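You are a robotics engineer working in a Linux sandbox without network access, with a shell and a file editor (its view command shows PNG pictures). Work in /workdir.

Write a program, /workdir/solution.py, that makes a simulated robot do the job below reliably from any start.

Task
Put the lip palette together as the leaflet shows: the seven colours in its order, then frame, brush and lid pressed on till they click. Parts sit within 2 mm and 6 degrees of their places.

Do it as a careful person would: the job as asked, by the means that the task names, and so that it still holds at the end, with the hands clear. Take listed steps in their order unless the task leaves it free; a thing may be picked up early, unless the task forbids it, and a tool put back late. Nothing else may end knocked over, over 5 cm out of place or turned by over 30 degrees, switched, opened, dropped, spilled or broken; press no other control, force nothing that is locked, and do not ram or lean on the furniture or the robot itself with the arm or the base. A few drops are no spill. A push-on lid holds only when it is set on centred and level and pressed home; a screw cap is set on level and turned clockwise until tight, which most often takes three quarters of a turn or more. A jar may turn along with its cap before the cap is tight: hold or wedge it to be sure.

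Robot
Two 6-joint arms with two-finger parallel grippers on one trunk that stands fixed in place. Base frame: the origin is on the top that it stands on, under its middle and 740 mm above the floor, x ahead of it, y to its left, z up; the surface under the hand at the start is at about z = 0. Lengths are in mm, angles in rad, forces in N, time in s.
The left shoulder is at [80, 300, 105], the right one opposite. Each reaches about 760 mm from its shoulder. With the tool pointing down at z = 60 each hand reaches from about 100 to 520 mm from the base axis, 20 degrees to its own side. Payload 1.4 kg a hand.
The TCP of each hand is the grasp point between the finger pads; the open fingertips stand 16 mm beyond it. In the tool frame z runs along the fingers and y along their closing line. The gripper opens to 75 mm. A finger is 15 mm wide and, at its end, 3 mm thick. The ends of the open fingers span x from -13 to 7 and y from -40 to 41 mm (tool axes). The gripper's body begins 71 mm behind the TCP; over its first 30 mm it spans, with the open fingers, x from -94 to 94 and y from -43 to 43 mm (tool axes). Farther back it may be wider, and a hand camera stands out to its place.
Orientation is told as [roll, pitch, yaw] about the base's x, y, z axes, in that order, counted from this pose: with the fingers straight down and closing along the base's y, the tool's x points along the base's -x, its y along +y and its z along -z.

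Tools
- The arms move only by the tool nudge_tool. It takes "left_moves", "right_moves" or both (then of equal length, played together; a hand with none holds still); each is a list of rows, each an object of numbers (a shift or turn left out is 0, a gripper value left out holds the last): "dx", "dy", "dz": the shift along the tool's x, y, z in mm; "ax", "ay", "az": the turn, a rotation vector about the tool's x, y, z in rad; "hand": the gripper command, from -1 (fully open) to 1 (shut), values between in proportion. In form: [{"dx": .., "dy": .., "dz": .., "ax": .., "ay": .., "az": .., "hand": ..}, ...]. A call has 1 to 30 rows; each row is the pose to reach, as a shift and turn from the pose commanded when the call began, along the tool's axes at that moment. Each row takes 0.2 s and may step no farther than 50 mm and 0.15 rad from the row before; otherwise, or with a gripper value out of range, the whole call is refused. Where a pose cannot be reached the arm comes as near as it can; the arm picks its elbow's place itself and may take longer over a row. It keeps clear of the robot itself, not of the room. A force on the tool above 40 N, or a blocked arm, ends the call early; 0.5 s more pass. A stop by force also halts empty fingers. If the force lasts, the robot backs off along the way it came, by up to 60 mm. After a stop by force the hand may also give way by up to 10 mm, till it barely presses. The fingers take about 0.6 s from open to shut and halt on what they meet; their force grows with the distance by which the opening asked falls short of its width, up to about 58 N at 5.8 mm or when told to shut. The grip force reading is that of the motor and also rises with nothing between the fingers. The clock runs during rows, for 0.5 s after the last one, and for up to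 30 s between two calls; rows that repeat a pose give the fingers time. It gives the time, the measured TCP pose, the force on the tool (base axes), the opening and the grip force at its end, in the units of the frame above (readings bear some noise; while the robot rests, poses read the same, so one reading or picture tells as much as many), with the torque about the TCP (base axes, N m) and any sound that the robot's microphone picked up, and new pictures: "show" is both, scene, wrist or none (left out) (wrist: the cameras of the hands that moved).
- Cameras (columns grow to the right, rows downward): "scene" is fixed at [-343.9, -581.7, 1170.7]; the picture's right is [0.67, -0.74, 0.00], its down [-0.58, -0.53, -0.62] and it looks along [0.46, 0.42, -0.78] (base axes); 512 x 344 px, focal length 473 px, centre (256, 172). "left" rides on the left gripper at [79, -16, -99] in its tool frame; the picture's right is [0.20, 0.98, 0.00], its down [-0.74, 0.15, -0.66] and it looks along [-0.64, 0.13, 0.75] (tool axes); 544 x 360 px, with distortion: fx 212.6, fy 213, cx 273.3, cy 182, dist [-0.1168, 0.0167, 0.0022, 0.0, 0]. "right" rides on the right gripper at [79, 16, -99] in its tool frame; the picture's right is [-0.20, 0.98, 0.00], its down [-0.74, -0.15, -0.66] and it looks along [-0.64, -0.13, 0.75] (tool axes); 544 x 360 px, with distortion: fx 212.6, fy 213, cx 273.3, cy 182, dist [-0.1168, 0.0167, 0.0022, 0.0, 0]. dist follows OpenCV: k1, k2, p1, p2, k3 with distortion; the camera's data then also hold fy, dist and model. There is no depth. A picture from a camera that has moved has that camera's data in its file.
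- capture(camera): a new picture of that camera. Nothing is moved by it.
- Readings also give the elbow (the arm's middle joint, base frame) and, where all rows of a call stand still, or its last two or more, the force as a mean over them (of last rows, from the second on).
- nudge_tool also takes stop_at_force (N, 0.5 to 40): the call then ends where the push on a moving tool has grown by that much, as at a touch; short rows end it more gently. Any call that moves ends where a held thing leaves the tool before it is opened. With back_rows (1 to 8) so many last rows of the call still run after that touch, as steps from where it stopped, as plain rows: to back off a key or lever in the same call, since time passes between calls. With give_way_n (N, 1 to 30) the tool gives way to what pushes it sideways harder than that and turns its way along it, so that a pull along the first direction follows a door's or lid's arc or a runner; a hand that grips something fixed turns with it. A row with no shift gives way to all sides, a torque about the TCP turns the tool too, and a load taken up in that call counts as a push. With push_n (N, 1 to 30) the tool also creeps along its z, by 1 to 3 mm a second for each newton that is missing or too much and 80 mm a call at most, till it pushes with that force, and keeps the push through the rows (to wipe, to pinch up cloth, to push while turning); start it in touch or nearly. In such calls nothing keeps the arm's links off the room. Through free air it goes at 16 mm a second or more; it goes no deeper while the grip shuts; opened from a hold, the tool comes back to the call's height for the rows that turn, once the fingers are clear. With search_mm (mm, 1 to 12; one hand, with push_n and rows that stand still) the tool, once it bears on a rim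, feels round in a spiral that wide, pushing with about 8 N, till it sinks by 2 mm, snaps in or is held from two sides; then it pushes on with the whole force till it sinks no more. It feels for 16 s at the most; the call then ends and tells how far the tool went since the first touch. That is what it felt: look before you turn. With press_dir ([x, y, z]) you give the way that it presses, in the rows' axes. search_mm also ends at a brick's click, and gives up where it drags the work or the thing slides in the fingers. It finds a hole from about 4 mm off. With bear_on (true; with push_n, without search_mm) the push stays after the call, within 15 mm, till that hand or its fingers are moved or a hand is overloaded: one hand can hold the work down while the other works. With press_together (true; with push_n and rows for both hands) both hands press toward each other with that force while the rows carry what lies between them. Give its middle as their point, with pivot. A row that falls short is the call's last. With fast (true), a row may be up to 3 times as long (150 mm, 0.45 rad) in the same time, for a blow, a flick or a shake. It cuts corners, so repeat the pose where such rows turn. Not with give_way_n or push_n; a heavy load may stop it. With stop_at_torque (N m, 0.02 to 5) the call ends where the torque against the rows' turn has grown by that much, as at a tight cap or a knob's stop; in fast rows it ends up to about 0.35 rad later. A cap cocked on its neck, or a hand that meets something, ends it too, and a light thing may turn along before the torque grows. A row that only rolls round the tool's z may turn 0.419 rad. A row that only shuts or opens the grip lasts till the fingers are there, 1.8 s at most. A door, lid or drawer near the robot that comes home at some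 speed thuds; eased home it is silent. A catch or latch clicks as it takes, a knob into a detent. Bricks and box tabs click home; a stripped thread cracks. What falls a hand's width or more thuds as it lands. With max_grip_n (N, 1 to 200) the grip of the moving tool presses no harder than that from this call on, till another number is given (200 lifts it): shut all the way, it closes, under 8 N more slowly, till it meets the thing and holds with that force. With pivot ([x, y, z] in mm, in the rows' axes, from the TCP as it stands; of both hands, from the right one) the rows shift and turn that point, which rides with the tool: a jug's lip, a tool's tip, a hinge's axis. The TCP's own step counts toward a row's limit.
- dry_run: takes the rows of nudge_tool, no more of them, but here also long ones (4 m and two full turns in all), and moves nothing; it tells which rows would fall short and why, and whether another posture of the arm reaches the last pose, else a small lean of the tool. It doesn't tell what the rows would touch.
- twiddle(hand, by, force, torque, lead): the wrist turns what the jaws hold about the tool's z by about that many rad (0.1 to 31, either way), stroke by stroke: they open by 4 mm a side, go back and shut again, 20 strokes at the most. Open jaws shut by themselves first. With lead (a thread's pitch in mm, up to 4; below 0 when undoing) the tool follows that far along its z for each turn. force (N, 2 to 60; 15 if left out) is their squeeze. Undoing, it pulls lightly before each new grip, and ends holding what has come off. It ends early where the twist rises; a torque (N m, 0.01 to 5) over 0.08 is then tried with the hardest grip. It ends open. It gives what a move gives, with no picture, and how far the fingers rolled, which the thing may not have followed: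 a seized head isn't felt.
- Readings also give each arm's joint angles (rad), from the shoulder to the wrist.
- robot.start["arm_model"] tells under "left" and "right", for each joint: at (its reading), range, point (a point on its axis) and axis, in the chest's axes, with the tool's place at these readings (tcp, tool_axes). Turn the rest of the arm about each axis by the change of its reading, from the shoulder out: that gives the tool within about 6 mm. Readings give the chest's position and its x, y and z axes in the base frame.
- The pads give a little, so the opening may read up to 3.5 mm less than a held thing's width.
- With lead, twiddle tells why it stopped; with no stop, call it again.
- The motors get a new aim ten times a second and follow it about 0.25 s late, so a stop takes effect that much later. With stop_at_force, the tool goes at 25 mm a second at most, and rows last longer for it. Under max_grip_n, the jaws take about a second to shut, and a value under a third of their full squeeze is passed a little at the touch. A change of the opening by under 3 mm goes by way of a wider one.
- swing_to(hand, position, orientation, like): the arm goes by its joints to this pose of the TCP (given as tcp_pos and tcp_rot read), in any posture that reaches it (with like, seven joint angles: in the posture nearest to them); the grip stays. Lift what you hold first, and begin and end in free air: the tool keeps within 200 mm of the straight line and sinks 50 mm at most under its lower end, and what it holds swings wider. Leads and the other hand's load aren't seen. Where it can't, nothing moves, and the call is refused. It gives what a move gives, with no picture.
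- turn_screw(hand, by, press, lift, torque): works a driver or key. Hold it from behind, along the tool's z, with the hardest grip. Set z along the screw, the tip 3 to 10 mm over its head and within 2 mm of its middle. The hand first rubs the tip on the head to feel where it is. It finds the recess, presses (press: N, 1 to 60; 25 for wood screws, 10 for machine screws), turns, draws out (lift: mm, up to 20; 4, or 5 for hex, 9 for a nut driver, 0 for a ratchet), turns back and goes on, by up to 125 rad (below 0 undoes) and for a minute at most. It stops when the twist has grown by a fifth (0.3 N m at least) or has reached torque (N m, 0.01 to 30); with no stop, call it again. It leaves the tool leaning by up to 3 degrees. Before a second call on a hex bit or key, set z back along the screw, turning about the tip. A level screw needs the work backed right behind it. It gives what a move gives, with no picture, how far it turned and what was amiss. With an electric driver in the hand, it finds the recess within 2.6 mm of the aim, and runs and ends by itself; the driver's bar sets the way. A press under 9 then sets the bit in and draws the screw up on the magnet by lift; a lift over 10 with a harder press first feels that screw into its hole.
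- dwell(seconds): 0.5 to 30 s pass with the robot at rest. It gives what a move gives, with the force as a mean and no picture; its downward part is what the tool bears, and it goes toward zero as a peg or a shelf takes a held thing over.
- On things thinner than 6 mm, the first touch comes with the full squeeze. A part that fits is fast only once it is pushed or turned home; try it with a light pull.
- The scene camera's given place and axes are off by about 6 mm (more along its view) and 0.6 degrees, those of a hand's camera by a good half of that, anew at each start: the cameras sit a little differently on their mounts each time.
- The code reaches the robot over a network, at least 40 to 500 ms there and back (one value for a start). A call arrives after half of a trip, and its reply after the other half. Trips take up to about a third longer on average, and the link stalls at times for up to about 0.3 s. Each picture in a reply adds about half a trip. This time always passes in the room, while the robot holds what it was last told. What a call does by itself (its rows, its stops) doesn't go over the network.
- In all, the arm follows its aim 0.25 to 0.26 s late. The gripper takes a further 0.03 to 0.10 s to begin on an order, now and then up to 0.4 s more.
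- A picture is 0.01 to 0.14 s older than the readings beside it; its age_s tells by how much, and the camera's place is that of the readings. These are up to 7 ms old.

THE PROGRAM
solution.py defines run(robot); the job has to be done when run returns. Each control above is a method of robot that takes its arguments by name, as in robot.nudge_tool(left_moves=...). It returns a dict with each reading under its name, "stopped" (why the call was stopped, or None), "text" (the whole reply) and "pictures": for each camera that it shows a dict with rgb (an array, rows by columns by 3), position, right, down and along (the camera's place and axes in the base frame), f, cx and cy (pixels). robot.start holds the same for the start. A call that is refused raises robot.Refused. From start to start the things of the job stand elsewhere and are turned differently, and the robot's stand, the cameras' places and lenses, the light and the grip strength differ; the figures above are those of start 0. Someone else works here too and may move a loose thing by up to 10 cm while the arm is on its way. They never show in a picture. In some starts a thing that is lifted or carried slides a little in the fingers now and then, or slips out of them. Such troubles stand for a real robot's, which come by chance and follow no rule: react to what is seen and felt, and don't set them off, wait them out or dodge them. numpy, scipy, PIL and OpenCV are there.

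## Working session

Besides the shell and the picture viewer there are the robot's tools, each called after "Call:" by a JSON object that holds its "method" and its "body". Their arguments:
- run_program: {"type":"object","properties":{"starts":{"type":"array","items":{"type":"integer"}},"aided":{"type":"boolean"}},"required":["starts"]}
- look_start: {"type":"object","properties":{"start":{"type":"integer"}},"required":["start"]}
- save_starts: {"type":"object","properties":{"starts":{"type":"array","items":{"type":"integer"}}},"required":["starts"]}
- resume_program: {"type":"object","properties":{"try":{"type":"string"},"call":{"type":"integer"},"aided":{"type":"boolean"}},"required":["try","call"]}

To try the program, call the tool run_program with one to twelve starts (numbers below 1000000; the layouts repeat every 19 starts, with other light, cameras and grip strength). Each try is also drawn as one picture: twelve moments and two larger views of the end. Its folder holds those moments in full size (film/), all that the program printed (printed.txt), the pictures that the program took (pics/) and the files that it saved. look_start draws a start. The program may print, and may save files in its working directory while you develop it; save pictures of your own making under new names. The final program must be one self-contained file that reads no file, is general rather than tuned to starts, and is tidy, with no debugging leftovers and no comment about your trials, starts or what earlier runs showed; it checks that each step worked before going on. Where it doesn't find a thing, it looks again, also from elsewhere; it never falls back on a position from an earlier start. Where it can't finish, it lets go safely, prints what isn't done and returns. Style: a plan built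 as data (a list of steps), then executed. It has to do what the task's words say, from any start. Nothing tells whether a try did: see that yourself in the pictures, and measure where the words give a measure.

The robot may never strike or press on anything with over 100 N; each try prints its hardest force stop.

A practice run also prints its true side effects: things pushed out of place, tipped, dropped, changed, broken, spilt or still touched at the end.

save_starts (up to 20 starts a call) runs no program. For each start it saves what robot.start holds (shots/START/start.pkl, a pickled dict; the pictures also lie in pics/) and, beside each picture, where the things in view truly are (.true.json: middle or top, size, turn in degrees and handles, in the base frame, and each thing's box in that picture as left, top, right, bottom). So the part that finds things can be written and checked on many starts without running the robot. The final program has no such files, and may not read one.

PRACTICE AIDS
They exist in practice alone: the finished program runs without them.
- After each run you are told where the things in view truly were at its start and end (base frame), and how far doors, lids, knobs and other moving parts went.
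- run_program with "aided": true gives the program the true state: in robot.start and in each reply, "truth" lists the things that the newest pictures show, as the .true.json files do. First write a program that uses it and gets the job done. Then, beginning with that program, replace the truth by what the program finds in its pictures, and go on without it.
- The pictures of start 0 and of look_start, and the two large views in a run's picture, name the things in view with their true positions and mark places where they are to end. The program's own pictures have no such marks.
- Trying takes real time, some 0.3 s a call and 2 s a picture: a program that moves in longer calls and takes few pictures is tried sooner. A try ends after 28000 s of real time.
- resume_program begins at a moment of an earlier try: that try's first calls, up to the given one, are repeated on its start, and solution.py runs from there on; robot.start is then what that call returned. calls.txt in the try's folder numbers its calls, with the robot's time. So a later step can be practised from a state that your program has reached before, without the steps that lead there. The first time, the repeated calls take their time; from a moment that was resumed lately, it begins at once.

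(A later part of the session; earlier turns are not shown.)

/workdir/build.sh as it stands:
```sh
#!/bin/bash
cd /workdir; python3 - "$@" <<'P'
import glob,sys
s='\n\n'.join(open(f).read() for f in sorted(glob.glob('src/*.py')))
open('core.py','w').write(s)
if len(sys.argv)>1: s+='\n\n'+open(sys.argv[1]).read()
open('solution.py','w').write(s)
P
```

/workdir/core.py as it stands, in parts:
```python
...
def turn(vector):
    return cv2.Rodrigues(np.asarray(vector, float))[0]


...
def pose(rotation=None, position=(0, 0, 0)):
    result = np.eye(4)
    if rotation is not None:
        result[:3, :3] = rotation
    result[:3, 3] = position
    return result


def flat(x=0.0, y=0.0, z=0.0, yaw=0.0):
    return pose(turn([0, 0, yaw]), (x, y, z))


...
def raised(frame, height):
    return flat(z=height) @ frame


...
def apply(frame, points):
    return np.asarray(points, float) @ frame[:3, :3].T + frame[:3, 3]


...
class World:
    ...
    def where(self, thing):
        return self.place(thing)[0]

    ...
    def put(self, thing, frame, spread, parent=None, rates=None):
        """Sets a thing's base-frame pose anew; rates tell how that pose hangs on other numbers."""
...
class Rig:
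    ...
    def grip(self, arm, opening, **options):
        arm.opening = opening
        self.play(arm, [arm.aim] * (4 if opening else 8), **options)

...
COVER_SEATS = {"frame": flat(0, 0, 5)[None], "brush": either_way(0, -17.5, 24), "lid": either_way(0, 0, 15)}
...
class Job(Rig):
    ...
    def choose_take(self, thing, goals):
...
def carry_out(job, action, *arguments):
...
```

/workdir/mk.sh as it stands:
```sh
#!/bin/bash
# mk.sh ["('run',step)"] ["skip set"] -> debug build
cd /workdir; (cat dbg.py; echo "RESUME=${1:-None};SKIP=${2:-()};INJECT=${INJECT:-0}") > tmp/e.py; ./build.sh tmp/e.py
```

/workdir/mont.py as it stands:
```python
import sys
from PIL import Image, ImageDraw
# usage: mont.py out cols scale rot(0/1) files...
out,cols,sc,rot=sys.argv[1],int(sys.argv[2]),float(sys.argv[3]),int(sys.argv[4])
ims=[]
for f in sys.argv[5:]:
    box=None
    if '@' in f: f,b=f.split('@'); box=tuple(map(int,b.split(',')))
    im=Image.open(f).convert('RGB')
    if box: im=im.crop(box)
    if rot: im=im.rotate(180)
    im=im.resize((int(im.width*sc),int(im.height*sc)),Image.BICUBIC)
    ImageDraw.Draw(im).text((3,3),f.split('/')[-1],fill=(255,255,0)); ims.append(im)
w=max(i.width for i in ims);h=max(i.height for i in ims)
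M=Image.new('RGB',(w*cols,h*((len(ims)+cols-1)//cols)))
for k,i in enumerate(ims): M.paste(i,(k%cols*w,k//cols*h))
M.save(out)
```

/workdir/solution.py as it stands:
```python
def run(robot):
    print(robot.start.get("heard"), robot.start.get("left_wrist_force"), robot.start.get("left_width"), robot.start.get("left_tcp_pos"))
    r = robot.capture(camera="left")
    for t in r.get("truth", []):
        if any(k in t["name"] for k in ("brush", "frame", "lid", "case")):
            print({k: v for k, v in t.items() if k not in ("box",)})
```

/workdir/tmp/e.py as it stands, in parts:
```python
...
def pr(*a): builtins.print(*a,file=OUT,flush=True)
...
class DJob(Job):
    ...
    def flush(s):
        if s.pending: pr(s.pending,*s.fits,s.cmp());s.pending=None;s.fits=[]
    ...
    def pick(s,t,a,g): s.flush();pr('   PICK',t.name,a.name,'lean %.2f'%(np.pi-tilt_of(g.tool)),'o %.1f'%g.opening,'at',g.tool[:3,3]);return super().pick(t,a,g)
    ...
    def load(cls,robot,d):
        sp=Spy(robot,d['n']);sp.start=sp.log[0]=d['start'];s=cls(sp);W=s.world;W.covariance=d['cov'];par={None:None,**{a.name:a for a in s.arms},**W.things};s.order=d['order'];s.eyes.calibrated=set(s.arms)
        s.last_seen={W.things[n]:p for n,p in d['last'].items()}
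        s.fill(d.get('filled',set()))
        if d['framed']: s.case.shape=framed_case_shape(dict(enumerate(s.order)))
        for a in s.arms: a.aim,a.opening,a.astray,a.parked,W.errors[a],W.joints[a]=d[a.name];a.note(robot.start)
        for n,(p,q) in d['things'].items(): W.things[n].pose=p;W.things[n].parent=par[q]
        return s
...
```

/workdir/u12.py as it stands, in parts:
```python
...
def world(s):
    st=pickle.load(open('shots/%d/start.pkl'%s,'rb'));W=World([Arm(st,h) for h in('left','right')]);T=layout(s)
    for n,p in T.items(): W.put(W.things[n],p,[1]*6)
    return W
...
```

Call:
{"method": "resume_program", "body": {"try": "041_start156", "call": 164, "aided": true}}

```text
start 156: the program ran to its end; ended at 547 s after 1 calls; force stops 0; side effects: none; picture: runs/048_start156/film.png
truly, at the start (base frame, mm): palette case middle [315.0, 270.0, 5.0], turned -90.0 degrees; beige colour pan middle [395.0, 492.0, 12.0], turned 169.0 degrees; gold colour pan middle [159.0, 465.0, 7.0], turned 146.0 degrees; orange colour pan middle [189.0, 391.0, 7.0], turned 144.0 degrees; pink colour pan middle [392.0, 304.0, 7.0], turned 167.0 degrees; red colour pan middle [377.0, 377.0, 7.0], turned -22.0 degrees; purple colour pan middle [213.0, 679.0, 7.0], turned -54.0 degrees; brown colour pan middle [168.0, 334.0, 7.0], turned 172.0 degrees; palette frame middle [169.0, 152.0, 10.0], turned 41.0 degrees; lip brush middle [386.0, 13.0, 19.0], turned -76.0 degrees; clear palette lid middle [314.0, -4.0, 13.0], turned -76.0 degrees; refill tray middle [345.0, 535.0, 5.0], turned -90.0 degrees; cover tray middle [300.0, -7.0, 10.0], turned -76.0 degrees
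truly, at the end (base frame, mm): palette case middle [315.0, 270.0, 5.0], turned -90.0 degrees; beige colour pan middle [320.0, 351.0, 12.0], turned 90.0 degrees; gold colour pan middle [321.0, 324.0, 12.0], turned -90.0 degrees; orange colour pan middle [320.0, 297.0, 12.0], turned -90.0 degrees; pink colour pan middle [320.0, 270.0, 12.0], turned 90.0 degrees; red colour pan middle [320.0, 243.0, 12.0], turned 90.0 degrees; purple colour pan middle [320.0, 216.0, 12.0], turned 90.0 degrees; brown colour pan middle [321.0, 189.0, 12.0], turned -90.0 degrees; palette frame middle [315.0, 270.0, 15.0], turned -90.0 degrees; lip brush middle [297.0, 270.0, 24.0], turned 90.0 degrees; clear palette lid middle [315.0, 270.0, 25.0], turned 90.0 degrees; cover tray middle [300.0, -7.0, 10.0], turned -76.0 degrees; palette leaflet middle [586.0, 336.0, 133.0], turned -89.0 degrees; refill tray middle [345.0, 535.0, 5.0], turned -90.0 degrees
None [0.2, 0.0, 0.5] 71.0 [315.0, 244.9, 73.2]
{'name': 'palette case', 'centre': [315.0, 270.0, 5.0], 'size': [204.0, 58.0, 9.0], 'yaw': -90.0, 'tilt': 0, 'foot_top_z': [0.0, 9.0]}
{'name': 'palette frame', 'centre': [315.0, 270.0, 15.0], 'size': [204.0, 58.0, 20.0], 'yaw': -90.0, 'tilt': 0, 'foot_top_z': [5.0, 25.0]}
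{'name': 'lip brush', 'centre': [297.0, 270.0, 24.0], 'size': [150.0, 8.0, 8.0], 'yaw': 90.0, 'tilt': 11, 'foot_top_z': [19.0, 29.0]}
{'name': 'clear palette lid', 'centre': [315.0, 270.0, 25.0], 'size': [204.0, 58.0, 17.0], 'yaw': 90.0, 'tilt': 0, 'foot_top_z': [16.0, 33.0]}
```

```bash
cd /workdir && cp tmp/sol_v2.py tmp/keep.py; cat src/55_eyes.py
```

```text
# ---------------------------------------------------------------- finding things

Sighting = namedtuple("Sighting", "worth view fit frame")
WORK_AREA = (40, -520), (560, 760)
SEARCH_SLACK = np.diag([0.7, 0.7, 0.7, 0.003, 0.003, 0.003]) ** 2
BRUSH_HEIGHTS = (3.7, 14.0)
LEVEL = 0.002
IN_HANDS_SHADE = 165
PAN_TOP = grid(np.linspace(-6, 6, 5), np.linspace(-10, 10, 7), 14)
# How far a held thing may creep between two pictures, and how far it may slide.
CREEP, SLIDE = (0.1, 0.1, 0.6, 0, 0.005, 0), (4, 0.8, 5, 0.02, 0.1, 0.02)
PAN_SLIDE = (0.6, 0.6, 5, 0.01, 0.01, 0.01)


def convincing(fit, least=0.45):
    return fit is not None and fit.count >= 14 and fit.quality >= least and fit.merit >= 3


def top_costs(view, frame):
    """How badly a pan's top matches each colour, or None if it does not show."""
    colours, shown = view.colours(frame, PAN_TOP)
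    return colour_costs(np.median(colours[shown], 0)) if shown.sum() >= 6 else None


def off_colour(view, thing, fit):
    """How much the colour of what was fitted speaks against its being this thing."""
    if thing.parent is not None:
        return 0
    if thing.shape.reddish is not None:
        colours, shown = view.colours(fit.pose, thing.shape.reddish)
        return 20 * (shown.sum() > 3 and np.percentile(colours[shown][:, 1], 70) < 0.45)
    if thing.name not in COLOURS or np.linalg.norm(fit.pose[:3, 3]) < IN_HANDS_SHADE:
        return 0
    costs = top_costs(view, fit.pose)
    return costs[thing.name] + 3 * (costs[thing.name] - min(costs.values())) if costs else 10


def shows_pan(view, frame, colour):
    """Whether the top of a pan of that colour shows at a pose given in the camera's axes."""
    colours, shown = view.colours(frame, PAN_TOP)
    if shown.mean() < 0.8 or np.linalg.norm(frame[:3, 3]) > 300:
        return False
    costs = top_costs(view, frame)
    return (colours[shown][:, 1] > 0.42).mean() > 0.85 and costs[colour] < min(min(costs.values()) + 2, 30)


class Eyes:
    """Turns pictures into knowledge of the world."""

    def __init__(self, world):
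        self.world, self.calibrated = world, set()

    def take(self, arm, picture):
        """Makes a View; an arm's first one also tells how its camera sits toward its fingers."""
        view, world = View(picture, arm, arm.joints, arm.width), self.world
        if arm not in self.calibrated:
            hand = world.tool(arm, arm.joints)
            guess, _, covariance = world.expect(view, hand)
            fit = view.locate(finger_shape(arm.camera_side, arm.width), guess, covariance)
            if convincing(fit):
                world.take_in(view, hand, fit)
                self.calibrated.add(arm)
        view.hide_gripper(world.expect(view, world.tool(arm, arm.joints))[0])
        return view

    def camera(self, view):
        self.world.moved(view.arm, view.joints)
        return self.world.camera(view.arm, view.joints)[0]

    def fit(self, view, thing, slack=SEARCH_SLACK):
        """Fits a thing round where it is believed to be. Gives the Fit and how unexpected it is."""
        world = self.world
        guess, _, covariance = world.expect(view, world.place(thing))
        if np.linalg.norm(guess[:3, 3]) > 270 + thing.shape.half.max():
            return None, np.inf
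        shape = thing.shape.in_hand if thing.parent else thing.shape
        fit = view.locate(shape, guess, covariance + slack, world.blockers(view, thing))
        if not convincing(fit, 0.35) or off_colour(view, thing, fit) > 25:
            return fit, np.inf
        miss = step_between(guess, fit.pose) + fit.step
        return fit, miss @ np.linalg.solve(covariance + fit.covariance, miss)

    def track(self, view, thing):
        """The thing's Fit if the picture bears out where it is believed to be, else None."""
        fit, surprise = self.fit(view, thing)
        if surprise >= 25 and fit is not None and fit.count >= 14:
            view.missed.add(thing)
        return fit if surprise < 25 else None

    def follow(self, view, things):
        self.camera(view)
        for thing in things:
            fit = None if thing in view.seen else self.track(view, thing)
            if fit is not None:
                self.accept(view, thing, fit)

    def accept(self, view, thing, fit):
        self.world.take_in(view, self.world.place(thing), fit)
        view.seen.add(thing)
        view.missed.discard(thing)

    def footing(self, thing, frame):
        """The height of a thing that lies at this place, and how unsure its height and tilt are."""
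        height, level = 0.0, True
        foot = apply(frame, foot_points(thing.shape) * (0.8, 0.8, 1))
        for other in self.world.known() if thing.name not in TRAYS + ("leaflet",) else ():
            if other is not thing and other.name in TRAYS + ("case",):
                spots = apply(inverse(self.world.where(other)), foot)[:, :2]
                over = (np.abs(spots) < other.shape.half).all(1)
                tops = [high[2] - 2 for low, high in other.shape.bulk
                        if box_distance(spots, low[:2], high[:2]).min() < 0]
                if tops:
                    height = max(height, TRAY_FLOOR if other.name in TRAYS else max(tops))
                    level = level and other.name in TRAYS and over.all()
        if thing.name == "brush":
            return height + np.mean(BRUSH_HEIGHTS), 6.0, LEVEL if level else 0.06
        return (height, 0.4, LEVEL) if level else (height, 5.0, 0.1)

    def lies_level(self, thing):
        return self.footing(thing, self.world.where(thing))[2] == LEVEL

    def possible(self, view, thing, near, frame):
        """Whether the thing may lie there: in the work area, near its old place, not where another is."""
        point = frame[:2, 3]
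        if (point < WORK_AREA[0]).any() or (point > WORK_AREA[1]).any():
            return False
        away = None if near is None else np.linalg.norm(point - near[:2])
        if near is not None and away > 160:
            return False
        for other in set(self.world.known()) - view.missed - {thing}:
            on_tray = (other.name in TRAYS) != (thing.name in TRAYS) and thing.name != "leaflet"
            on_case = other.name == "case" and near is not None and away < 45
            if not (on_tray or on_case or other.parent):
                relative = inverse(frame) @ self.world.where(other)
                if thing.shape.covers(relative) or other.shape.covers(inverse(relative)):
                    return False
        return True

    def try_place(self, view, thing, frame):
        """Fits the thing at a place that this very picture suggested."""
        world = self.world
        height, unsure, tilt = self.footing(thing, frame)
        eye = self.camera(view)[:3, 3]
        frame = pose(frame[:3, :3], eye + (frame[:3, 3] - eye) * (height - eye[2]) / (frame[2, 3] - eye[2]))
        guess, _, covariance = world.expect(view, (frame, np.zeros((6, world.size))))
        ray, kept = inverse(guess)[:3, 3], np.diag([0.0, 0, 0, 1, 1, 0])
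        kept[:3, 2] = ray / ray[2]
        covariance = kept @ (covariance + np.diag([0, 0, unsure, tilt, tilt, 0]) ** 2) @ kept.T
        along = 3 + thing.shape.half / 25
        covariance += np.diag([*along, 0.3, 0.002, 0.002, thing.shape.yaw_doubt]) ** 2
        fit = view.locate(thing.shape, guess, covariance, world.blockers(view, thing))
        if not convincing(fit, thing.shape.least):
            return None
        level = np.linalg.inv(np.linalg.inv(fit.covariance)[np.ix_((0, 1, 5), (0, 1, 5))])
        return fit if np.sqrt(np.diag(level)[:2].max()) < 2.2 + 3 * thing.shape.noise[0] else None

    def search(self, views, thing, near=None):
        """The best sighting of the thing in these pictures, or None."""
        height, sightings = {"brush": 12, "frame": 3, "lid": 3}.get(thing.name, 0), []
        found = [lead for view in views for lead in leads(view, self.camera(view), thing, height,
                                                          partial(self.possible, view, thing, near))]
        found.sort(key=lambda lead: -lead.score)
        for lead, mistake in product(found[:3 + len(views) // 3], thing.shape.mistakes):
            fit = self.try_place(lead.view, thing, lead.frame @ mistake)
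            if fit is not None and off_colour(lead.view, thing, fit) < 18:
                sightings.append(Sighting(fit.merit - off_colour(lead.view, thing, fit), lead.view, fit,
                                          self.camera(lead.view) @ fit.pose))

        def backing(one):
            close = 8 + thing.shape.half.max() / 20
            alike = [other for other in sightings if np.linalg.norm((other.frame - one.frame)[:2, 3]) < close]
            views = {other.view: max(other.worth, 0) for other in sorted(alike, key=lambda other: other.worth)}
            return one.worth + sum(worth for view, worth in views.items() if view is not one.view) / 2

        return max(sightings, key=backing, default=None)

    def adopt(self, thing, sighting):
        """Believes a sighting, whatever was known of the thing before."""
        frame = self.camera(sighting.view) @ sighting.fit.pose
        height, unsure, tilt = self.footing(thing, frame)
        self.world.put(thing, flat(*frame[:2, 3], height, yaw_of(frame)), (60, 60, unsure, tilt, tilt, 0.5))
        self.accept(sighting.view, thing, sighting.fit)

    def discover(self, views, things, near=None, plainly=False):
        """Searches the pictures for those of the things whose places are not known."""
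        for thing in things:
            sighting = self.search(views, thing, near) if thing.pose is None else None
            if sighting is not None and sighting.fit.quality >= thing.shape.least + plainly * thing.shape.margin:
                self.adopt(thing, sighting)
                for view in views:
                    self.follow(view, [thing])

    def sort_pans(self, views):
        """Deals the colours out anew among the pans, as suits all the pictures best."""
        pans, names = [self.world.things[name] for name in COLOURS], list(COLOURS)
        totals = -np.eye(len(pans))
        for view, (pan, total) in product(views, zip(pans, totals)):
            fit = pan.pose is not None and self.try_place(view, pan, self.world.where(pan))
            if costs := fit and top_costs(view, fit.pose):
                total += np.minimum(list(costs.values()), 30)
        for pan, column in zip(pans, linear_sum_assignment(totals)[1]):
            pan.name, self.world.things[names[column]] = names[column], pan

    def confirm(self, view, thing):
        """Whether a lying thing shows in the picture, where it was or, having been moved, nearby."""
        fit, rival = self.track(view, thing), None
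        if fit is None or self.lies_level(thing):
            rival = self.search([view], thing, self.world.where(thing)[:3, 3])
        if rival is not None and beats(rival.fit, fit):
            self.adopt(thing, rival)
        elif fit is not None:
            self.accept(view, thing, fit)
        return thing in view.seen

    def follow_held(self, view, thing):
        """Takes in how a held thing sits in the fingers; it may have slid."""
        self.camera(view)
        self.world.loosen(thing, CREEP)
        slide = np.array(PAN_SLIDE if thing.name in COLOURS else SLIDE)
        fit, surprise = self.fit(view, thing)
        rival, rival_surprise = self.fit(view, thing, np.diag(slide) ** 2 + SEARCH_SLACK)
        if rival_surprise < np.inf and (surprise == np.inf or beats(rival, fit)):
            fit, surprise = rival, rival_surprise
        if surprise < np.inf:
            self.world.loosen(thing, slide * (surprise > 9))
            self.accept(view, thing, fit)
```

```bash
cd /workdir && cp tmp/sol_v2.py solution.py; P=runs/041_start156/pics; ls runs/044_start156/pics runs/043_start156/pics| tail -20; python3 mont.py tmp/a.png 3 1.5 1 $P/190_left.png@100,0,420,330 $P/193_left.png@100,0,420,330 $P/194_left.png@100,0,420,330 $P/195_left.png@100,0,420,330 $(ls runs/044_start156/pics/*left.png | tail -1)@100,0,420,330 $P/202_left.png@100,0,420,330
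```

```text
runs/043_start156/pics:
202_left.json
202_left.png

runs/044_start156/pics:
197_left.json
197_left.png
198_left.json
198_left.png
```

View /workdir/tmp/a.png

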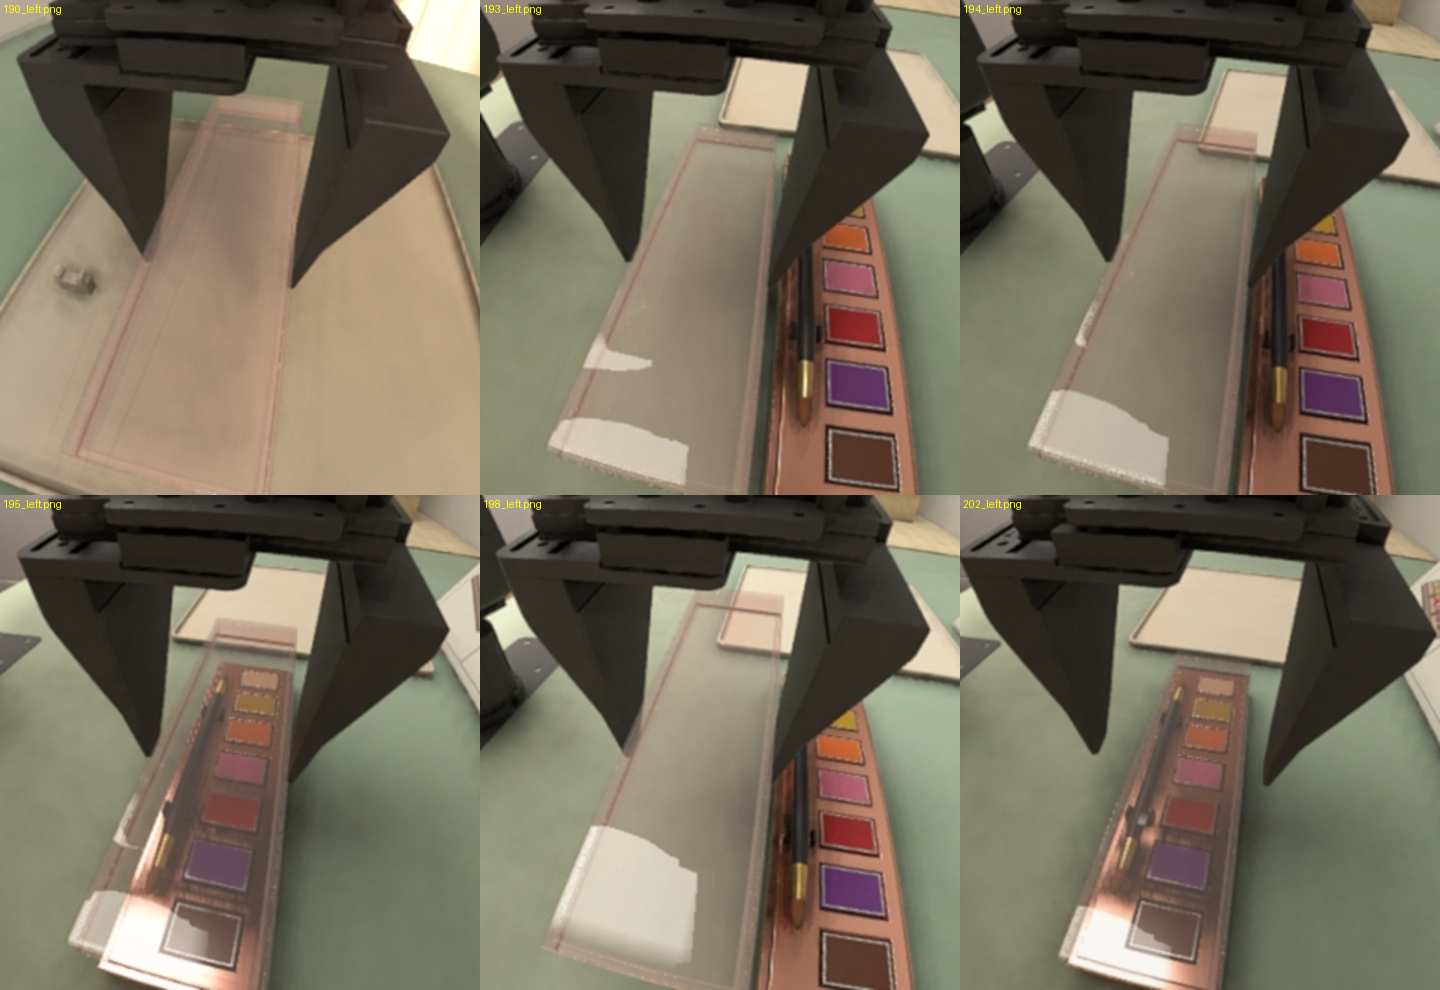

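```bash
cd /workdir; sed -n '/def glance/,/def pick/p' src/70_job.py; ./mk.sh
```

```text
    def glance(self, arm, target):
        """A picture from that tool pose, or None if the arm cannot get there."""
        try:
            view = self.travel(arm, target, True)
        except Unreachable:
            return None
        self.landmarks(view)
        return view

    def forget(self, thing):
        self.last_seen[thing] = self.world.where(thing)[:3, 3]
        thing.pose = thing.parent = None
        thing.failed_grips.clear()

    def seek(self, thing):
        """Looks for a thing whose place is not known: round its last place, then all over."""
        near = self.last_seen.get(thing)
        rounds = [(self.vantages(near), near)] if near is not None else []
        for places, centre in rounds + [(self.tour(SECOND_TOUR) + self.tour(TOUR), None)]:
            views = []
            for place in places:
                if thing.pose is not None:
                    return
                if view := self.glance(*place):
                    self.eyes.discover([view], [thing], centre, plainly=True)
                    views.append(view)
            self.eyes.discover(views, [thing], centre)
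        require(thing.pose is not None, f"the {thing.name} is nowhere to be seen")

    def sight(self, view, thing, *but):
        """Makes sure of a lying thing's place in a picture. Gives how far it has been moved."""
        before = self.world.where(thing)
        self.landmarks(view, thing, *but)
        if not self.eyes.confirm(view, thing):
            self.forget(thing)
            raise Trouble(f"the {thing.name} is not where it was")
        ends = [apply(frame, foot_points(thing.shape)[[0, -1]]) for frame in (before, self.world.where(thing))]
        return np.linalg.norm(ends[0] - ends[1], axis=1).max()

    # ------------------------------------------------------------ handling

    def holds(self, thing, spare=3):
        """Whether the fingers round a thing are as far apart as it is wide."""
        width = 2 * thing.shape.half[np.abs(thing.pose[1, :2]).argmax()]
        return -spare / 1.5 < thing.parent.width + 1 - width < spare

    def check_hold(self, view, thing):
        require(view.width > EMPTY_WIDTH, f"the {thing.name} has left the fingers")
        self.eyes.follow_held(view, thing)

    def pick(self, thing, arm, grip):
```

Call:
{"method": "run_program", "body": {"starts": [156,149], "aided": true}}

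```text
start 156: the program ran to its end; ended at 562 s after 174 calls; force stops 0; side effects: none; picture: runs/049_start156/film.png
truly, at the start (base frame, mm): palette case middle [315.0, 270.0, 5.0], turned -90.0 degrees; beige colour pan middle [395.0, 492.0, 12.0], turned 169.0 degrees; gold colour pan middle [159.0, 465.0, 7.0], turned 146.0 degrees; orange colour pan middle [189.0, 391.0, 7.0], turned 144.0 degrees; pink colour pan middle [392.0, 304.0, 7.0], turned 167.0 degrees; red colour pan middle [377.0, 377.0, 7.0], turned -22.0 degrees; purple colour pan middle [213.0, 679.0, 7.0], turned -54.0 degrees; brown colour pan middle [168.0, 334.0, 7.0], turned 172.0 degrees; palette frame middle [169.0, 152.0, 10.0], turned 41.0 degrees; lip brush middle [386.0, 13.0, 19.0], turned -76.0 degrees; clear palette lid middle [314.0, -4.0, 13.0], turned -76.0 degrees; refill tray middle [345.0, 535.0, 5.0], turned -90.0 degrees; cover tray middle [300.0, -7.0, 10.0], turned -76.0 degrees
truly, at the end (base frame, mm): palette case middle [314.0, 270.0, 5.0], turned -90.0 degrees; beige colour pan middle [320.0, 351.0, 12.0], turned 90.0 degrees; gold colour pan middle [320.0, 324.0, 12.0], turned 90.0 degrees; orange colour pan middle [320.0, 297.0, 12.0], turned -90.0 degrees; pink colour pan middle [320.0, 270.0, 12.0], turned 90.0 degrees; red colour pan middle [320.0, 243.0, 12.0], turned -90.0 degrees; purple colour pan middle [320.0, 217.0, 12.0], turned 90.0 degrees; brown colour pan middle [320.0, 189.0, 12.0], turned 90.0 degrees; palette frame middle [314.0, 270.0, 15.0], turned -90.0 degrees; lip brush middle [296.0, 270.0, 24.0], turned 90.0 degrees; clear palette lid middle [314.0, 270.0, 24.0], turned 90.0 degrees; refill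 tray middle [345.0, 535.0, 5.0], turned -90.0 degrees; palette leaflet middle [586.0, 336.0, 133.0], turned -89.0 degrees
lay: the red has been moved
press_on: the left arm did not get there: stopped in row 11 (left hand): the held thing left the tool; the commanded pose is now the measured one
The palette is put together.

start 149: the program ran to its end; ended at 665 s after 229 calls; force stops 0; side effects: none; picture: runs/049_start149/film.png
truly, at the start (base frame, mm): palette case middle [334.0, 188.0, 5.0], turned -66.0 degrees; beige colour pan middle [145.0, 349.0, 7.0], turned -47.0 degrees; gold colour pan middle [336.0, 399.0, 12.0], turned -9.0 degrees; orange colour pan middle [430.0, 465.0, 12.0], turned -72.0 degrees; pink colour pan middle [438.0, 126.0, 7.0], turned -169.0 degrees; red colour pan middle [232.0, 268.0, 7.0], turned 142.0 degrees; purple colour pan middle [405.0, 370.0, 12.0], turned 90.0 degrees; brown colour pan middle [90.0, 437.0, 7.0], turned -95.0 degrees; palette frame middle [135.0, 44.0, 10.0], turned 97.0 degrees; lip brush middle [442.0, -101.0, 19.0], turned -95.0 degrees; clear palette lid middle [369.0, -94.0, 13.0], turned -95.0 degrees; refill tray middle [345.0, 435.0, 5.0], turned -90.0 degrees; cover tray middle [355.0, -93.0, 10.0], turned -95.0 degrees; palette leaflet middle [618.0, 134.0, 133.0], turned -89.0 degrees
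truly, at the end (base frame, mm): palette case middle [334.0, 188.0, 5.0], turned -66.0 degrees; beige colour pan middle [306.0, 265.0, 12.0], turned 114.0 degrees; gold colour pan middle [318.0, 240.0, 12.0], turned -66.0 degrees; orange colour pan middle [328.0, 215.0, 12.0], turned 114.0 degrees; pink colour pan middle [339.0, 190.0, 12.0], turned 114.0 degrees; red colour pan middle [350.0, 166.0, 12.0], turned 114.0 degrees; purple colour pan middle [361.0, 142.0, 12.0], turned -66.0 degrees; brown colour pan middle [372.0, 117.0, 12.0], turned 114.0 degrees; palette frame middle [334.0, 188.0, 15.0], turned -66.0 degrees; lip brush middle [318.0, 181.0, 24.0], turned -66.0 degrees; clear palette lid middle [334.0, 188.0, 24.0], turned -66.0 degrees; refill tray middle [345.0, 435.0, 5.0], turned -90.0 degrees
lay: the beige has been moved
The palette is put together.
```

```bash
cd /workdir && awk '/step 10/{f=1} f' runs/049_start156/out.txt | grep -n "STOP\|>>\|SLID\|heard\|== step" | cut -c1-220; cat > tmp/exp1.py <<'E'
def run(robot):
    global JOB
    job=DJob.load(robot,pickle.load(open('/workdir/runs/049_start156/states.pkl','rb'))[12]);JOB=job
    job.clicked={'frame','brush'}
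    for a in job.arms:
        if not a.parked: a.aim,a.astray=a.joints,True
    lid=job.things['lid'];job.focus='lid'
    job.world.put(lid,flat(314,-4,5,np.radians(104)),(2,2,.4,.002,.002,.02))
    take=job.choose_take(lid,job.world.where(job.case)@COVER_SEATS['lid'])
    t=take.grip.tool;s=np.sign(t[0,3])
    tip=apply(t,(0,0,15.5));R=pose(None,tip)@pose(turn([0,s*TILT,0]))@pose(None,-tip)
    g=take.grip._replace(tool=raised(R@t,UP))
    try:
        job.pick(lid,take.arm,g)
        if BIAS is not None:
            real=job.over
            job.over=lambda thing,seat,h,x=0,y=0: real(thing,seat@pose(turn([0,BIAS[2],0]),(BIAS[0],BIAS[1],0)),h,x,y)
        carry_out(job,'press_on','lid')
    except Exception: pr(traceback.format_exc())
    job.flush();pr(job.clicked)
E
cat > exp.sh <<'E'
#!/bin/bash
cd /workdir; (cat dbg.py; cat tmp/$1.py; echo "$2") > tmp/e.py; ./build.sh tmp/e.py
E
chmod +x exp.sh; ./exp.sh exp1 "TILT=0.12;UP=10;BIAS=None"; cat so.sh
```

```text
1:== step 10 ('press_on', 'frame') after call 109 t378 
9:116 l nuP [152.  140.   45.6] Fz-1 w57  fra:0.64/160 SLID[ 0.4  0.   0.6 -1.2 -0.3 -0.4] | T [168 154  25] 41 t0 d [-0.5  0.1  1.1] 0.2
16:123 l nu [314.3 292.8  24.4] Fz5 w57  heard: snap | T [315 270   5] -90 t2 inC [0. 0.] z[5.0, 27.0]
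20:== step 11 ('press_on', 'brush') after call 126 t435 
35:140 l nu [296.9 270.8  45.2] Fz2 w0  heard: snap | T [297 270  24] 90 t11 inC [  0. -18.] z[19.0, 29.0]
39:== step 12 ('press_on', 'lid') after call 143 t484 
48:151 l nu [308.5  80.3  66.5] Fz-0 w11 STOP stopped in row 11 (left hand): the held thing left the tool; the commanded pose is now the measured one | T [318  26   5] -64 t1 d [ 5.4 40.1 41.3] 20.5
49:>> press_on: the left arm did not get there: stopped in row 11 (left hand): the held thing left the tool; the commanded pose is now the measured one
64:164 l nuP [247.3 250.3  59.9] Fz0 w58  lid:0.81/64/m24 SLID[ 1.   0.  -3.   0.1 -3.2 -0. ] cas:0.66/111 | T [247 272  34] 90 t3 inC [ -2. -68.] z[34.0, 60.0] dC [ 1.  -0.2  4.4] -0.1
70:170 l nu [314.2 248.   34.3] Fz16 w58  heard: snap | T [314 270  15] 90 t0 inC [0. 0.] z[15.0, 32.0]
74:== step 13 ('withdraw',) after call 173 t564 
76:>> The palette is put together.
#!/bin/bash
sed 's/None \[\] {}//; s/   TRUE//' $(ls -d runs/* | tail -1)/out.txt | cut -c1-${1:-190}
```

Call:
{"method": "resume_program", "body": {"try": "041_start156", "call": 147, "aided": true}}

```text
start 156: the program ran to its end; ended at 551 s after 20 calls; force stops 0; side effects: none; picture: runs/050_start156/film.png
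truly, at the start (base frame, mm): palette case middle [315.0, 270.0, 5.0], turned -90.0 degrees; beige colour pan middle [395.0, 492.0, 12.0], turned 169.0 degrees; gold colour pan middle [159.0, 465.0, 7.0], turned 146.0 degrees; orange colour pan middle [189.0, 391.0, 7.0], turned 144.0 degrees; pink colour pan middle [392.0, 304.0, 7.0], turned 167.0 degrees; red colour pan middle [377.0, 377.0, 7.0], turned -22.0 degrees; purple colour pan middle [213.0, 679.0, 7.0], turned -54.0 degrees; brown colour pan middle [168.0, 334.0, 7.0], turned 172.0 degrees; palette frame middle [169.0, 152.0, 10.0], turned 41.0 degrees; lip brush middle [386.0, 13.0, 19.0], turned -76.0 degrees; clear palette lid middle [314.0, -4.0, 13.0], turned -76.0 degrees; refill tray middle [345.0, 535.0, 5.0], turned -90.0 degrees; cover tray middle [300.0, -7.0, 10.0], turned -76.0 degrees
truly, at the end (base frame, mm): palette case middle [314.0, 270.0, 5.0], turned -90.0 degrees; beige colour pan middle [320.0, 351.0, 12.0], turned 90.0 degrees; gold colour pan middle [320.0, 324.0, 12.0], turned -90.0 degrees; orange colour pan middle [320.0, 297.0, 12.0], turned -90.0 degrees; pink colour pan middle [320.0, 270.0, 12.0], turned 90.0 degrees; red colour pan middle [320.0, 243.0, 12.0], turned 90.0 degrees; purple colour pan middle [320.0, 216.0, 12.0], turned 90.0 degrees; brown colour pan middle [320.0, 189.0, 12.0], turned -90.0 degrees; palette frame middle [314.0, 270.0, 15.0], turned -90.0 degrees; lip brush middle [296.0, 270.0, 24.0], turned 90.0 degrees; clear palette lid middle [314.0, 270.0, 24.0], turned 90.0 degrees; cover tray middle [300.0, -7.0, 10.0], turned -76.0 degrees; palette leaflet middle [586.0, 336.0, 133.0], turned -89.0 degrees; refill tray middle [345.0,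 535.0, 5.0], turned -90.0 degrees
```

```bash
cd /workdir && cat $(ls -d runs/*/ | tail -1)out.txt | cut -c1-210
```

```text
   PICK lid left lean 0.12 o 73.0 at [23.1 -0.  29.4]
144 l nu [299.7 272.2  73. ] Fz1 w75  | T [314  -4   5] -76 t0 d [0. 0. 0.] 0.0
145 l sw [299.5 272.6  73.2] Fz1 w75  | T [314  -4   5] -76 t0 d [0. 0. 0.] 0.0
146 l nu [312.8  79.3  84.6] Fz0 w75  | T [314  -4   5] -76 t0 d [0. 0. 0.] 0.0
147 l nuP [306.3  22.6  79.9] Fz0 w75  lid:0.77/80 | T [314  -4   5] -76 t0 d [-0.2  0.3 -0.1] -0.4
148 l nuP [309.   21.3  52.5] Fz0 w75  lid:0.76/79 | T [314  -4   5] -76 t0 d [-0.2  0.4 -0.2] -0.5
149 l nu [308.2  18.6  33.9] Fz-0 w75  | T [314  -4   5] -76 t0 d [-0.2  0.4 -0.2] -0.5
150 l nu [308.3  18.6  34. ] Fz-0 w58  | T [314  -4   5] -76 t0 d [-0.2  0.4 -0.2] -0.4
151 l nuP [308.5  21.1  58.6] Fz-0 w58  lid:0.80/71 | T [313  -2  29] -76 t0 d [ 0.7  0.8 -0. ] -0.4
   ALLOWS left [248.5 247.2  64.5] lean 0.12 (0,) True
153 l nu [277.5 195.   80.4] Fz-1 w58  | T [291 211  46] 49 t3 inC [ 59. -24.] z[46.0, 72.0] dC [-0.5 -0.3  4. ] 0.3
154 l nuP [247.7 247.6  69.9] Fz-1 w58  lid:0.82/71 cas:0.60/121 | T [247 270  41] 90 t0 inC [  0. -68.] z[41.0, 58.0] dC [-0.   0.1 -0.1] -0.1
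155 l nuP [248.  246.9  63.8] Fz-1 w58  lid:0.84/71 cas:0.60/117 | T [247 271  34] 91 t1 inC [ -1. -68.] z[34.0, 52.0] dC [0.2 0.  0.5] -0.9
156 l nuP [313.9 246.9  62.9] Fz-1 w58  lid:0.72/74 | T [313 270  33] 90 t1 inC [ 0. -2.] z[33.0, 52.0] dC [-0.6 -0.1  0.4] -0.2
157 l nu [315.6 246.7  45.5] Fz2 w58  | T [315 270  16] 90 t1 inC [0. 1.] z[16.0, 34.0] dC [-0.1 -1.3 -0. ] -0.2
158 l nu [315.  245.6  44.4] Fz6 w58  | T [315 270  16] 90 t0 inC [0. 1.] z[16.0, 33.0] dC [ 1.  -1.6 -1.1] -0.3
159 l nu [315.4 246.   44. ] Fz11 w58  | T [315 269  16] 90 t0 inC [1. 1.] z[16.0, 33.0] dC [-0.3 -1.3 -1.6] -0.3
160 l nu [314.9 246.3  42.8] Fz14 w58  heard: snap | T [314 270  15] 90 t0 inC [0. 0.] z[15.0, 32.0]
161 l nu [314.6 246.2  44. ] Fz2 w58  | T [314 270  15] 90 t0 inC [0. 0.] z[15.0, 32.0]
162 l nu [314.3 246.4  43.5] Fz0 w71  | T [314 270  15] 90 t0 inC [0. 0.] z[15.0, 32.0]
163 l nuP [314.5 246.   72. ] Fz-0 w71  | T [314 270  15] 90 t0 inC [0. 0.] z[15.0, 32.0]
{'frame', 'lid', 'brush'}
```

```bash
cd /workdir && ./exp.sh exp1 "TILT=0.12;UP=11.5;BIAS=(0,0,0.05)"
```

```text
(no output)
```

Call:
{"method": "resume_program", "body": {"try": "041_start156", "call": 147, "aided": true}}

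```text
start 156: the program ran to its end; ended at 567 s after 27 calls; force stops 0; side effects: none; picture: runs/051_start156/film.png
truly, at the start (base frame, mm): palette case middle [315.0, 270.0, 5.0], turned -90.0 degrees; beige colour pan middle [395.0, 492.0, 12.0], turned 169.0 degrees; gold colour pan middle [159.0, 465.0, 7.0], turned 146.0 degrees; orange colour pan middle [189.0, 391.0, 7.0], turned 144.0 degrees; pink colour pan middle [392.0, 304.0, 7.0], turned 167.0 degrees; red colour pan middle [377.0, 377.0, 7.0], turned -22.0 degrees; purple colour pan middle [213.0, 679.0, 7.0], turned -54.0 degrees; brown colour pan middle [168.0, 334.0, 7.0], turned 172.0 degrees; palette frame middle [169.0, 152.0, 10.0], turned 41.0 degrees; lip brush middle [386.0, 13.0, 19.0], turned -76.0 degrees; clear palette lid middle [314.0, -4.0, 13.0], turned -76.0 degrees; refill tray middle [345.0, 535.0, 5.0], turned -90.0 degrees; cover tray middle [300.0, -7.0, 10.0], turned -76.0 degrees
truly, at the end (base frame, mm): palette case middle [315.0, 269.0, 5.0], turned -90.0 degrees; beige colour pan middle [320.0, 351.0, 12.0], turned 90.0 degrees; gold colour pan middle [320.0, 324.0, 12.0], turned -90.0 degrees; orange colour pan middle [320.0, 297.0, 12.0], turned -90.0 degrees; pink colour pan middle [320.0, 269.0, 12.0], turned 90.0 degrees; red colour pan middle [320.0, 243.0, 12.0], turned 90.0 degrees; purple colour pan middle [320.0, 216.0, 12.0], turned 90.0 degrees; brown colour pan middle [321.0, 188.0, 12.0], turned -90.0 degrees; palette frame middle [315.0, 269.0, 15.0], turned -90.0 degrees; lip brush middle [297.0, 269.0, 24.0], turned 90.0 degrees; clear palette lid middle [315.0, 269.0, 24.0], turned 90.0 degrees; cover tray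 middle [300.0, -7.0, 10.0], turned -76.0 degrees; palette leaflet middle [586.0, 336.0, 133.0], turned -89.0 degrees; refill tray middle [345.0, 535.0, 5.0], turned -90.0 degrees
```

```bash
cd /workdir && tail -n +11 $(ls -d runs/*/ | tail -1)out.txt | cut -c1-170; ./exp.sh exp1 "TILT=0.12;UP=11.5;BIAS=(0,0,-0.05)"
```

```text
153 l nu [275.6 187.6  81.3] Fz-0 w58  | T [290 204  48] 46 t2 inC [ 66. -25.] z[48.0, 70.0] dC [-0.4 -0.3  1.4] 0.4
154 l nuP [248.4 245.5  71. ] Fz-1 w58  lid:0.79/73 cas:0.59/125 | T [248 269  36] 90 t3 inC [  1. -67.] z[36.0, 64.0] dC [-0.7 -0.3  4.8] -0.2
155 l nuP [247.9 245.5  64. ] Fz-0 w58  lid:0.83/72 cas:0.61/120 | T [247 271  28] 90 t3 inC [ -1. -68.] z[28.0, 57.0] dC [0.3 0.1 5.7] 0.0
156 l nuP [314.5 245.5  64.3] Fz1 w58  lid:0.71/74 | T [314 270  28] 90 t3 inC [ 0. -1.] z[28.0, 58.0] dC [-0.4 -0.5  6.1] -0.0
157 l nu [316.3 244.2  47.7] Fz2 w58  | T [315 267  16] 90 t1 inC [3. 0.] z[16.0, 35.0] dC [-1.8  0.5  1.2] -0.1
158 l nu [315.9 242.7  46.8] Fz7 w58  | T [315 267  15] 90 t1 inC [3. 0.] z[15.0, 35.0] dC [-0.1  0.4  1.3] -0.3
159 l nu [315.8 242.9  46.4] Fz10 w58  | T [315 267  15] 90 t1 inC [3. 0.] z[15.0, 35.0] dC [-0.3  0.4  0.8] -0.3
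160 l nu [316.  242.9  46.3] Fz13 w58  | T [315 267  15] 90 t1 inC [3. 0.] z[15.0, 35.0] dC [-0.   0.6  0.5] -0.3
161 l nu [316.  242.7  46.2] Fz20 w58  | T [315 267  15] 90 t1 inC [3. 0.] z[15.0, 35.0] dC [0.3 0.8 0.3] -0.3
162 l nu [315.3 242.4  42.6] Fz22 w58  | T [316 266  15] 90 t1 inC [4. 1.] z[15.0, 35.0] dC [-0.3 -0.9 -3.4] -0.3
163 l nu [315.1 246.   64.7] Fz0 w58  | T [315 269  31] 90 t3 inC [1. 0.] z[31.0, 57.0] dC [-1.8 -0.9  3.4] 0.0
164 l nuP [312.3 245.8  64.8] Fz0 w58  lid:0.73/74 | T [312 270  31] 90 t3 inC [ 0. -3.] z[31.0, 56.0] dC [-0.8 -0.8  3.4] 0.0
165 l nu [313.4 245.3  48.6] Fz4 w58  | T [313 269  18] 90 t1 inC [ 1. -2.] z[18.0, 36.0] dC [-1.4 -0.5  0.3] 0.2
166 l nu [314.  244.8  48.2] Fz6 w58  | T [313 269  18] 90 t1 inC [ 1. -2.] z[18.0, 36.0] dC [-0.9  0.4 -0.1] 0.2
167 l nu [315.1 245.9  44.8] Fz8 w58  heard: snap | T [315 269  15] 90 t1 inC [0. 0.] z[15.0, 32.0]
168 l nu [315.1 246.3  45.5] Fz0 w58  | T [315 269  15] 90 t0 inC [0. 0.] z[15.0, 32.0]
169 l nu [314.6 246.4  44.8] Fz-0 w70  | T [315 269  15] 90 t0 inC [0. 0.] z[15.0, 32.0]
170 l nuP [314.8 246.1  72.7] Fz1 w70  | T [315 269  15] 90 t0 inC [0. 0.] z[15.0, 32.0]
{'brush', 'lid', 'frame'}
```

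Call:
{"method": "resume_program", "body": {"try": "041_start156", "call": 147, "aided": true}}

```text
start 156: the program ran to its end; ended at 550 s after 20 calls; force stops 0; side effects: none; picture: runs/052_start156/film.png
truly, at the start (base frame, mm): palette case middle [315.0, 270.0, 5.0], turned -90.0 degrees; beige colour pan middle [395.0, 492.0, 12.0], turned 169.0 degrees; gold colour pan middle [159.0, 465.0, 7.0], turned 146.0 degrees; orange colour pan middle [189.0, 391.0, 7.0], turned 144.0 degrees; pink colour pan middle [392.0, 304.0, 7.0], turned 167.0 degrees; red colour pan middle [377.0, 377.0, 7.0], turned -22.0 degrees; purple colour pan middle [213.0, 679.0, 7.0], turned -54.0 degrees; brown colour pan middle [168.0, 334.0, 7.0], turned 172.0 degrees; palette frame middle [169.0, 152.0, 10.0], turned 41.0 degrees; lip brush middle [386.0, 13.0, 19.0], turned -76.0 degrees; clear palette lid middle [314.0, -4.0, 13.0], turned -76.0 degrees; refill tray middle [345.0, 535.0, 5.0], turned -90.0 degrees; cover tray middle [300.0, -7.0, 10.0], turned -76.0 degrees
truly, at the end (base frame, mm): palette case middle [315.0, 270.0, 5.0], turned -90.0 degrees; beige colour pan middle [320.0, 351.0, 12.0], turned 90.0 degrees; gold colour pan middle [321.0, 324.0, 12.0], turned -90.0 degrees; orange colour pan middle [320.0, 297.0, 12.0], turned -90.0 degrees; pink colour pan middle [320.0, 270.0, 12.0], turned 90.0 degrees; red colour pan middle [320.0, 243.0, 12.0], turned 90.0 degrees; purple colour pan middle [320.0, 216.0, 12.0], turned 90.0 degrees; brown colour pan middle [320.0, 189.0, 12.0], turned -90.0 degrees; palette frame middle [315.0, 270.0, 15.0], turned -90.0 degrees; lip brush middle [297.0, 270.0, 24.0],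 turned 90.0 degrees; clear palette lid middle [315.0, 270.0, 24.0], turned 90.0 degrees; cover tray middle [300.0, -7.0, 10.0], turned -76.0 degrees; palette leaflet middle [586.0, 336.0, 133.0], turned -89.0 degrees; refill tray middle [345.0, 535.0, 5.0], turned -90.0 degrees
```

```bash
cd /workdir && tail -n +11 $(ls -d runs/*/ | tail -1)out.txt | cut -c1-170
```

```text
153 l nu [277.  202.3  83.7] Fz-0 w58  | T [290 219  43] 53 t4 inC [ 51. -25.] z[43.0, 75.0] dC [ 0.6 -1.   7.1] -0.1
154 l nuP [248.  249.   74.3] Fz-1 w58  lid:0.83/73 cas:0.62/121 | T [247 271  37] 90 t3 inC [ -1. -68.] z[37.0, 64.0] dC [ 0.3 -0.   4.4] -0.1
155 l nuP [248.7 248.3  67.6] Fz-0 w58  lid:0.83/73 cas:0.61/117 | T [248 271  30] 90 t3 inC [ -1. -67.] z[30.0, 57.0] dC [ 0.8 -0.2  4.5] -0.2
156 l nuP [314.2 248.8  66.1] Fz-0 w58  lid:0.66/73 | T [314 271  29] 90 t3 inC [-1. -1.] z[29.0, 56.0] dC [ 0.5 -1.1  3.8] -0.0
157 l nu [315.5 248.5  48.4] Fz1 w58  | T [315 271  16] 90 t1 inC [-1.  0.] z[16.0, 35.0] dC [ 0.9 -0.3 -0.9] 0.0
158 l nu [315.4 247.   47.2] Fz7 w58  | T [315 271  16] 90 t0 inC [-1.  0.] z[16.0, 33.0] dC [ 2.6 -0.2 -2.2] -0.3
159 l nu [315.5 247.6  46.7] Fz10 w58  | T [315 270  16] 90 t0 inC [0. 0.] z[16.0, 33.0] dC [ 1.1 -0.  -2.8] -0.2
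160 l nu [315.1 247.1  45.5] Fz13 w58  heard: snap | T [315 270  15] 90 t0 inC [0. 0.] z[15.0, 32.0]
161 l nu [315.  247.4  46.4] Fz2 w58  | T [315 270  15] 90 t0 inC [0. 0.] z[15.0, 32.0]
162 l nu [315.  247.1  46.3] Fz0 w71  | T [315 270  15] 90 t0 inC [0. 0.] z[15.0, 32.0]
163 l nuP [315.6 246.7  75.3] Fz0 w71  | T [315 270  15] 90 t0 inC [0. 0.] z[15.0, 32.0]
{'lid', 'frame', 'brush'}
```

```bash
cd /workdir && cp tmp/sol_v2.py solution.py; ls runs/042_start156/pics runs/044_start156/pics; P=runs/041_start156/pics; python3 mont.py tmp/a.png 4 4 1 $P/183_left.png@240,0,325,220 $(ls runs/042_start156/pics/*left.png | tail -1)@240,0,325,220 $P/194_left.png@165,20,250,200 $(ls runs/044_start156/pics/*left.png | tail -1)@165,20,250,200
```

```text
runs/042_start156/pics:
184_left.json
184_left.png
185_left.json
185_left.png

runs/044_start156/pics:
197_left.json
197_left.png
198_left.json
198_left.png
```

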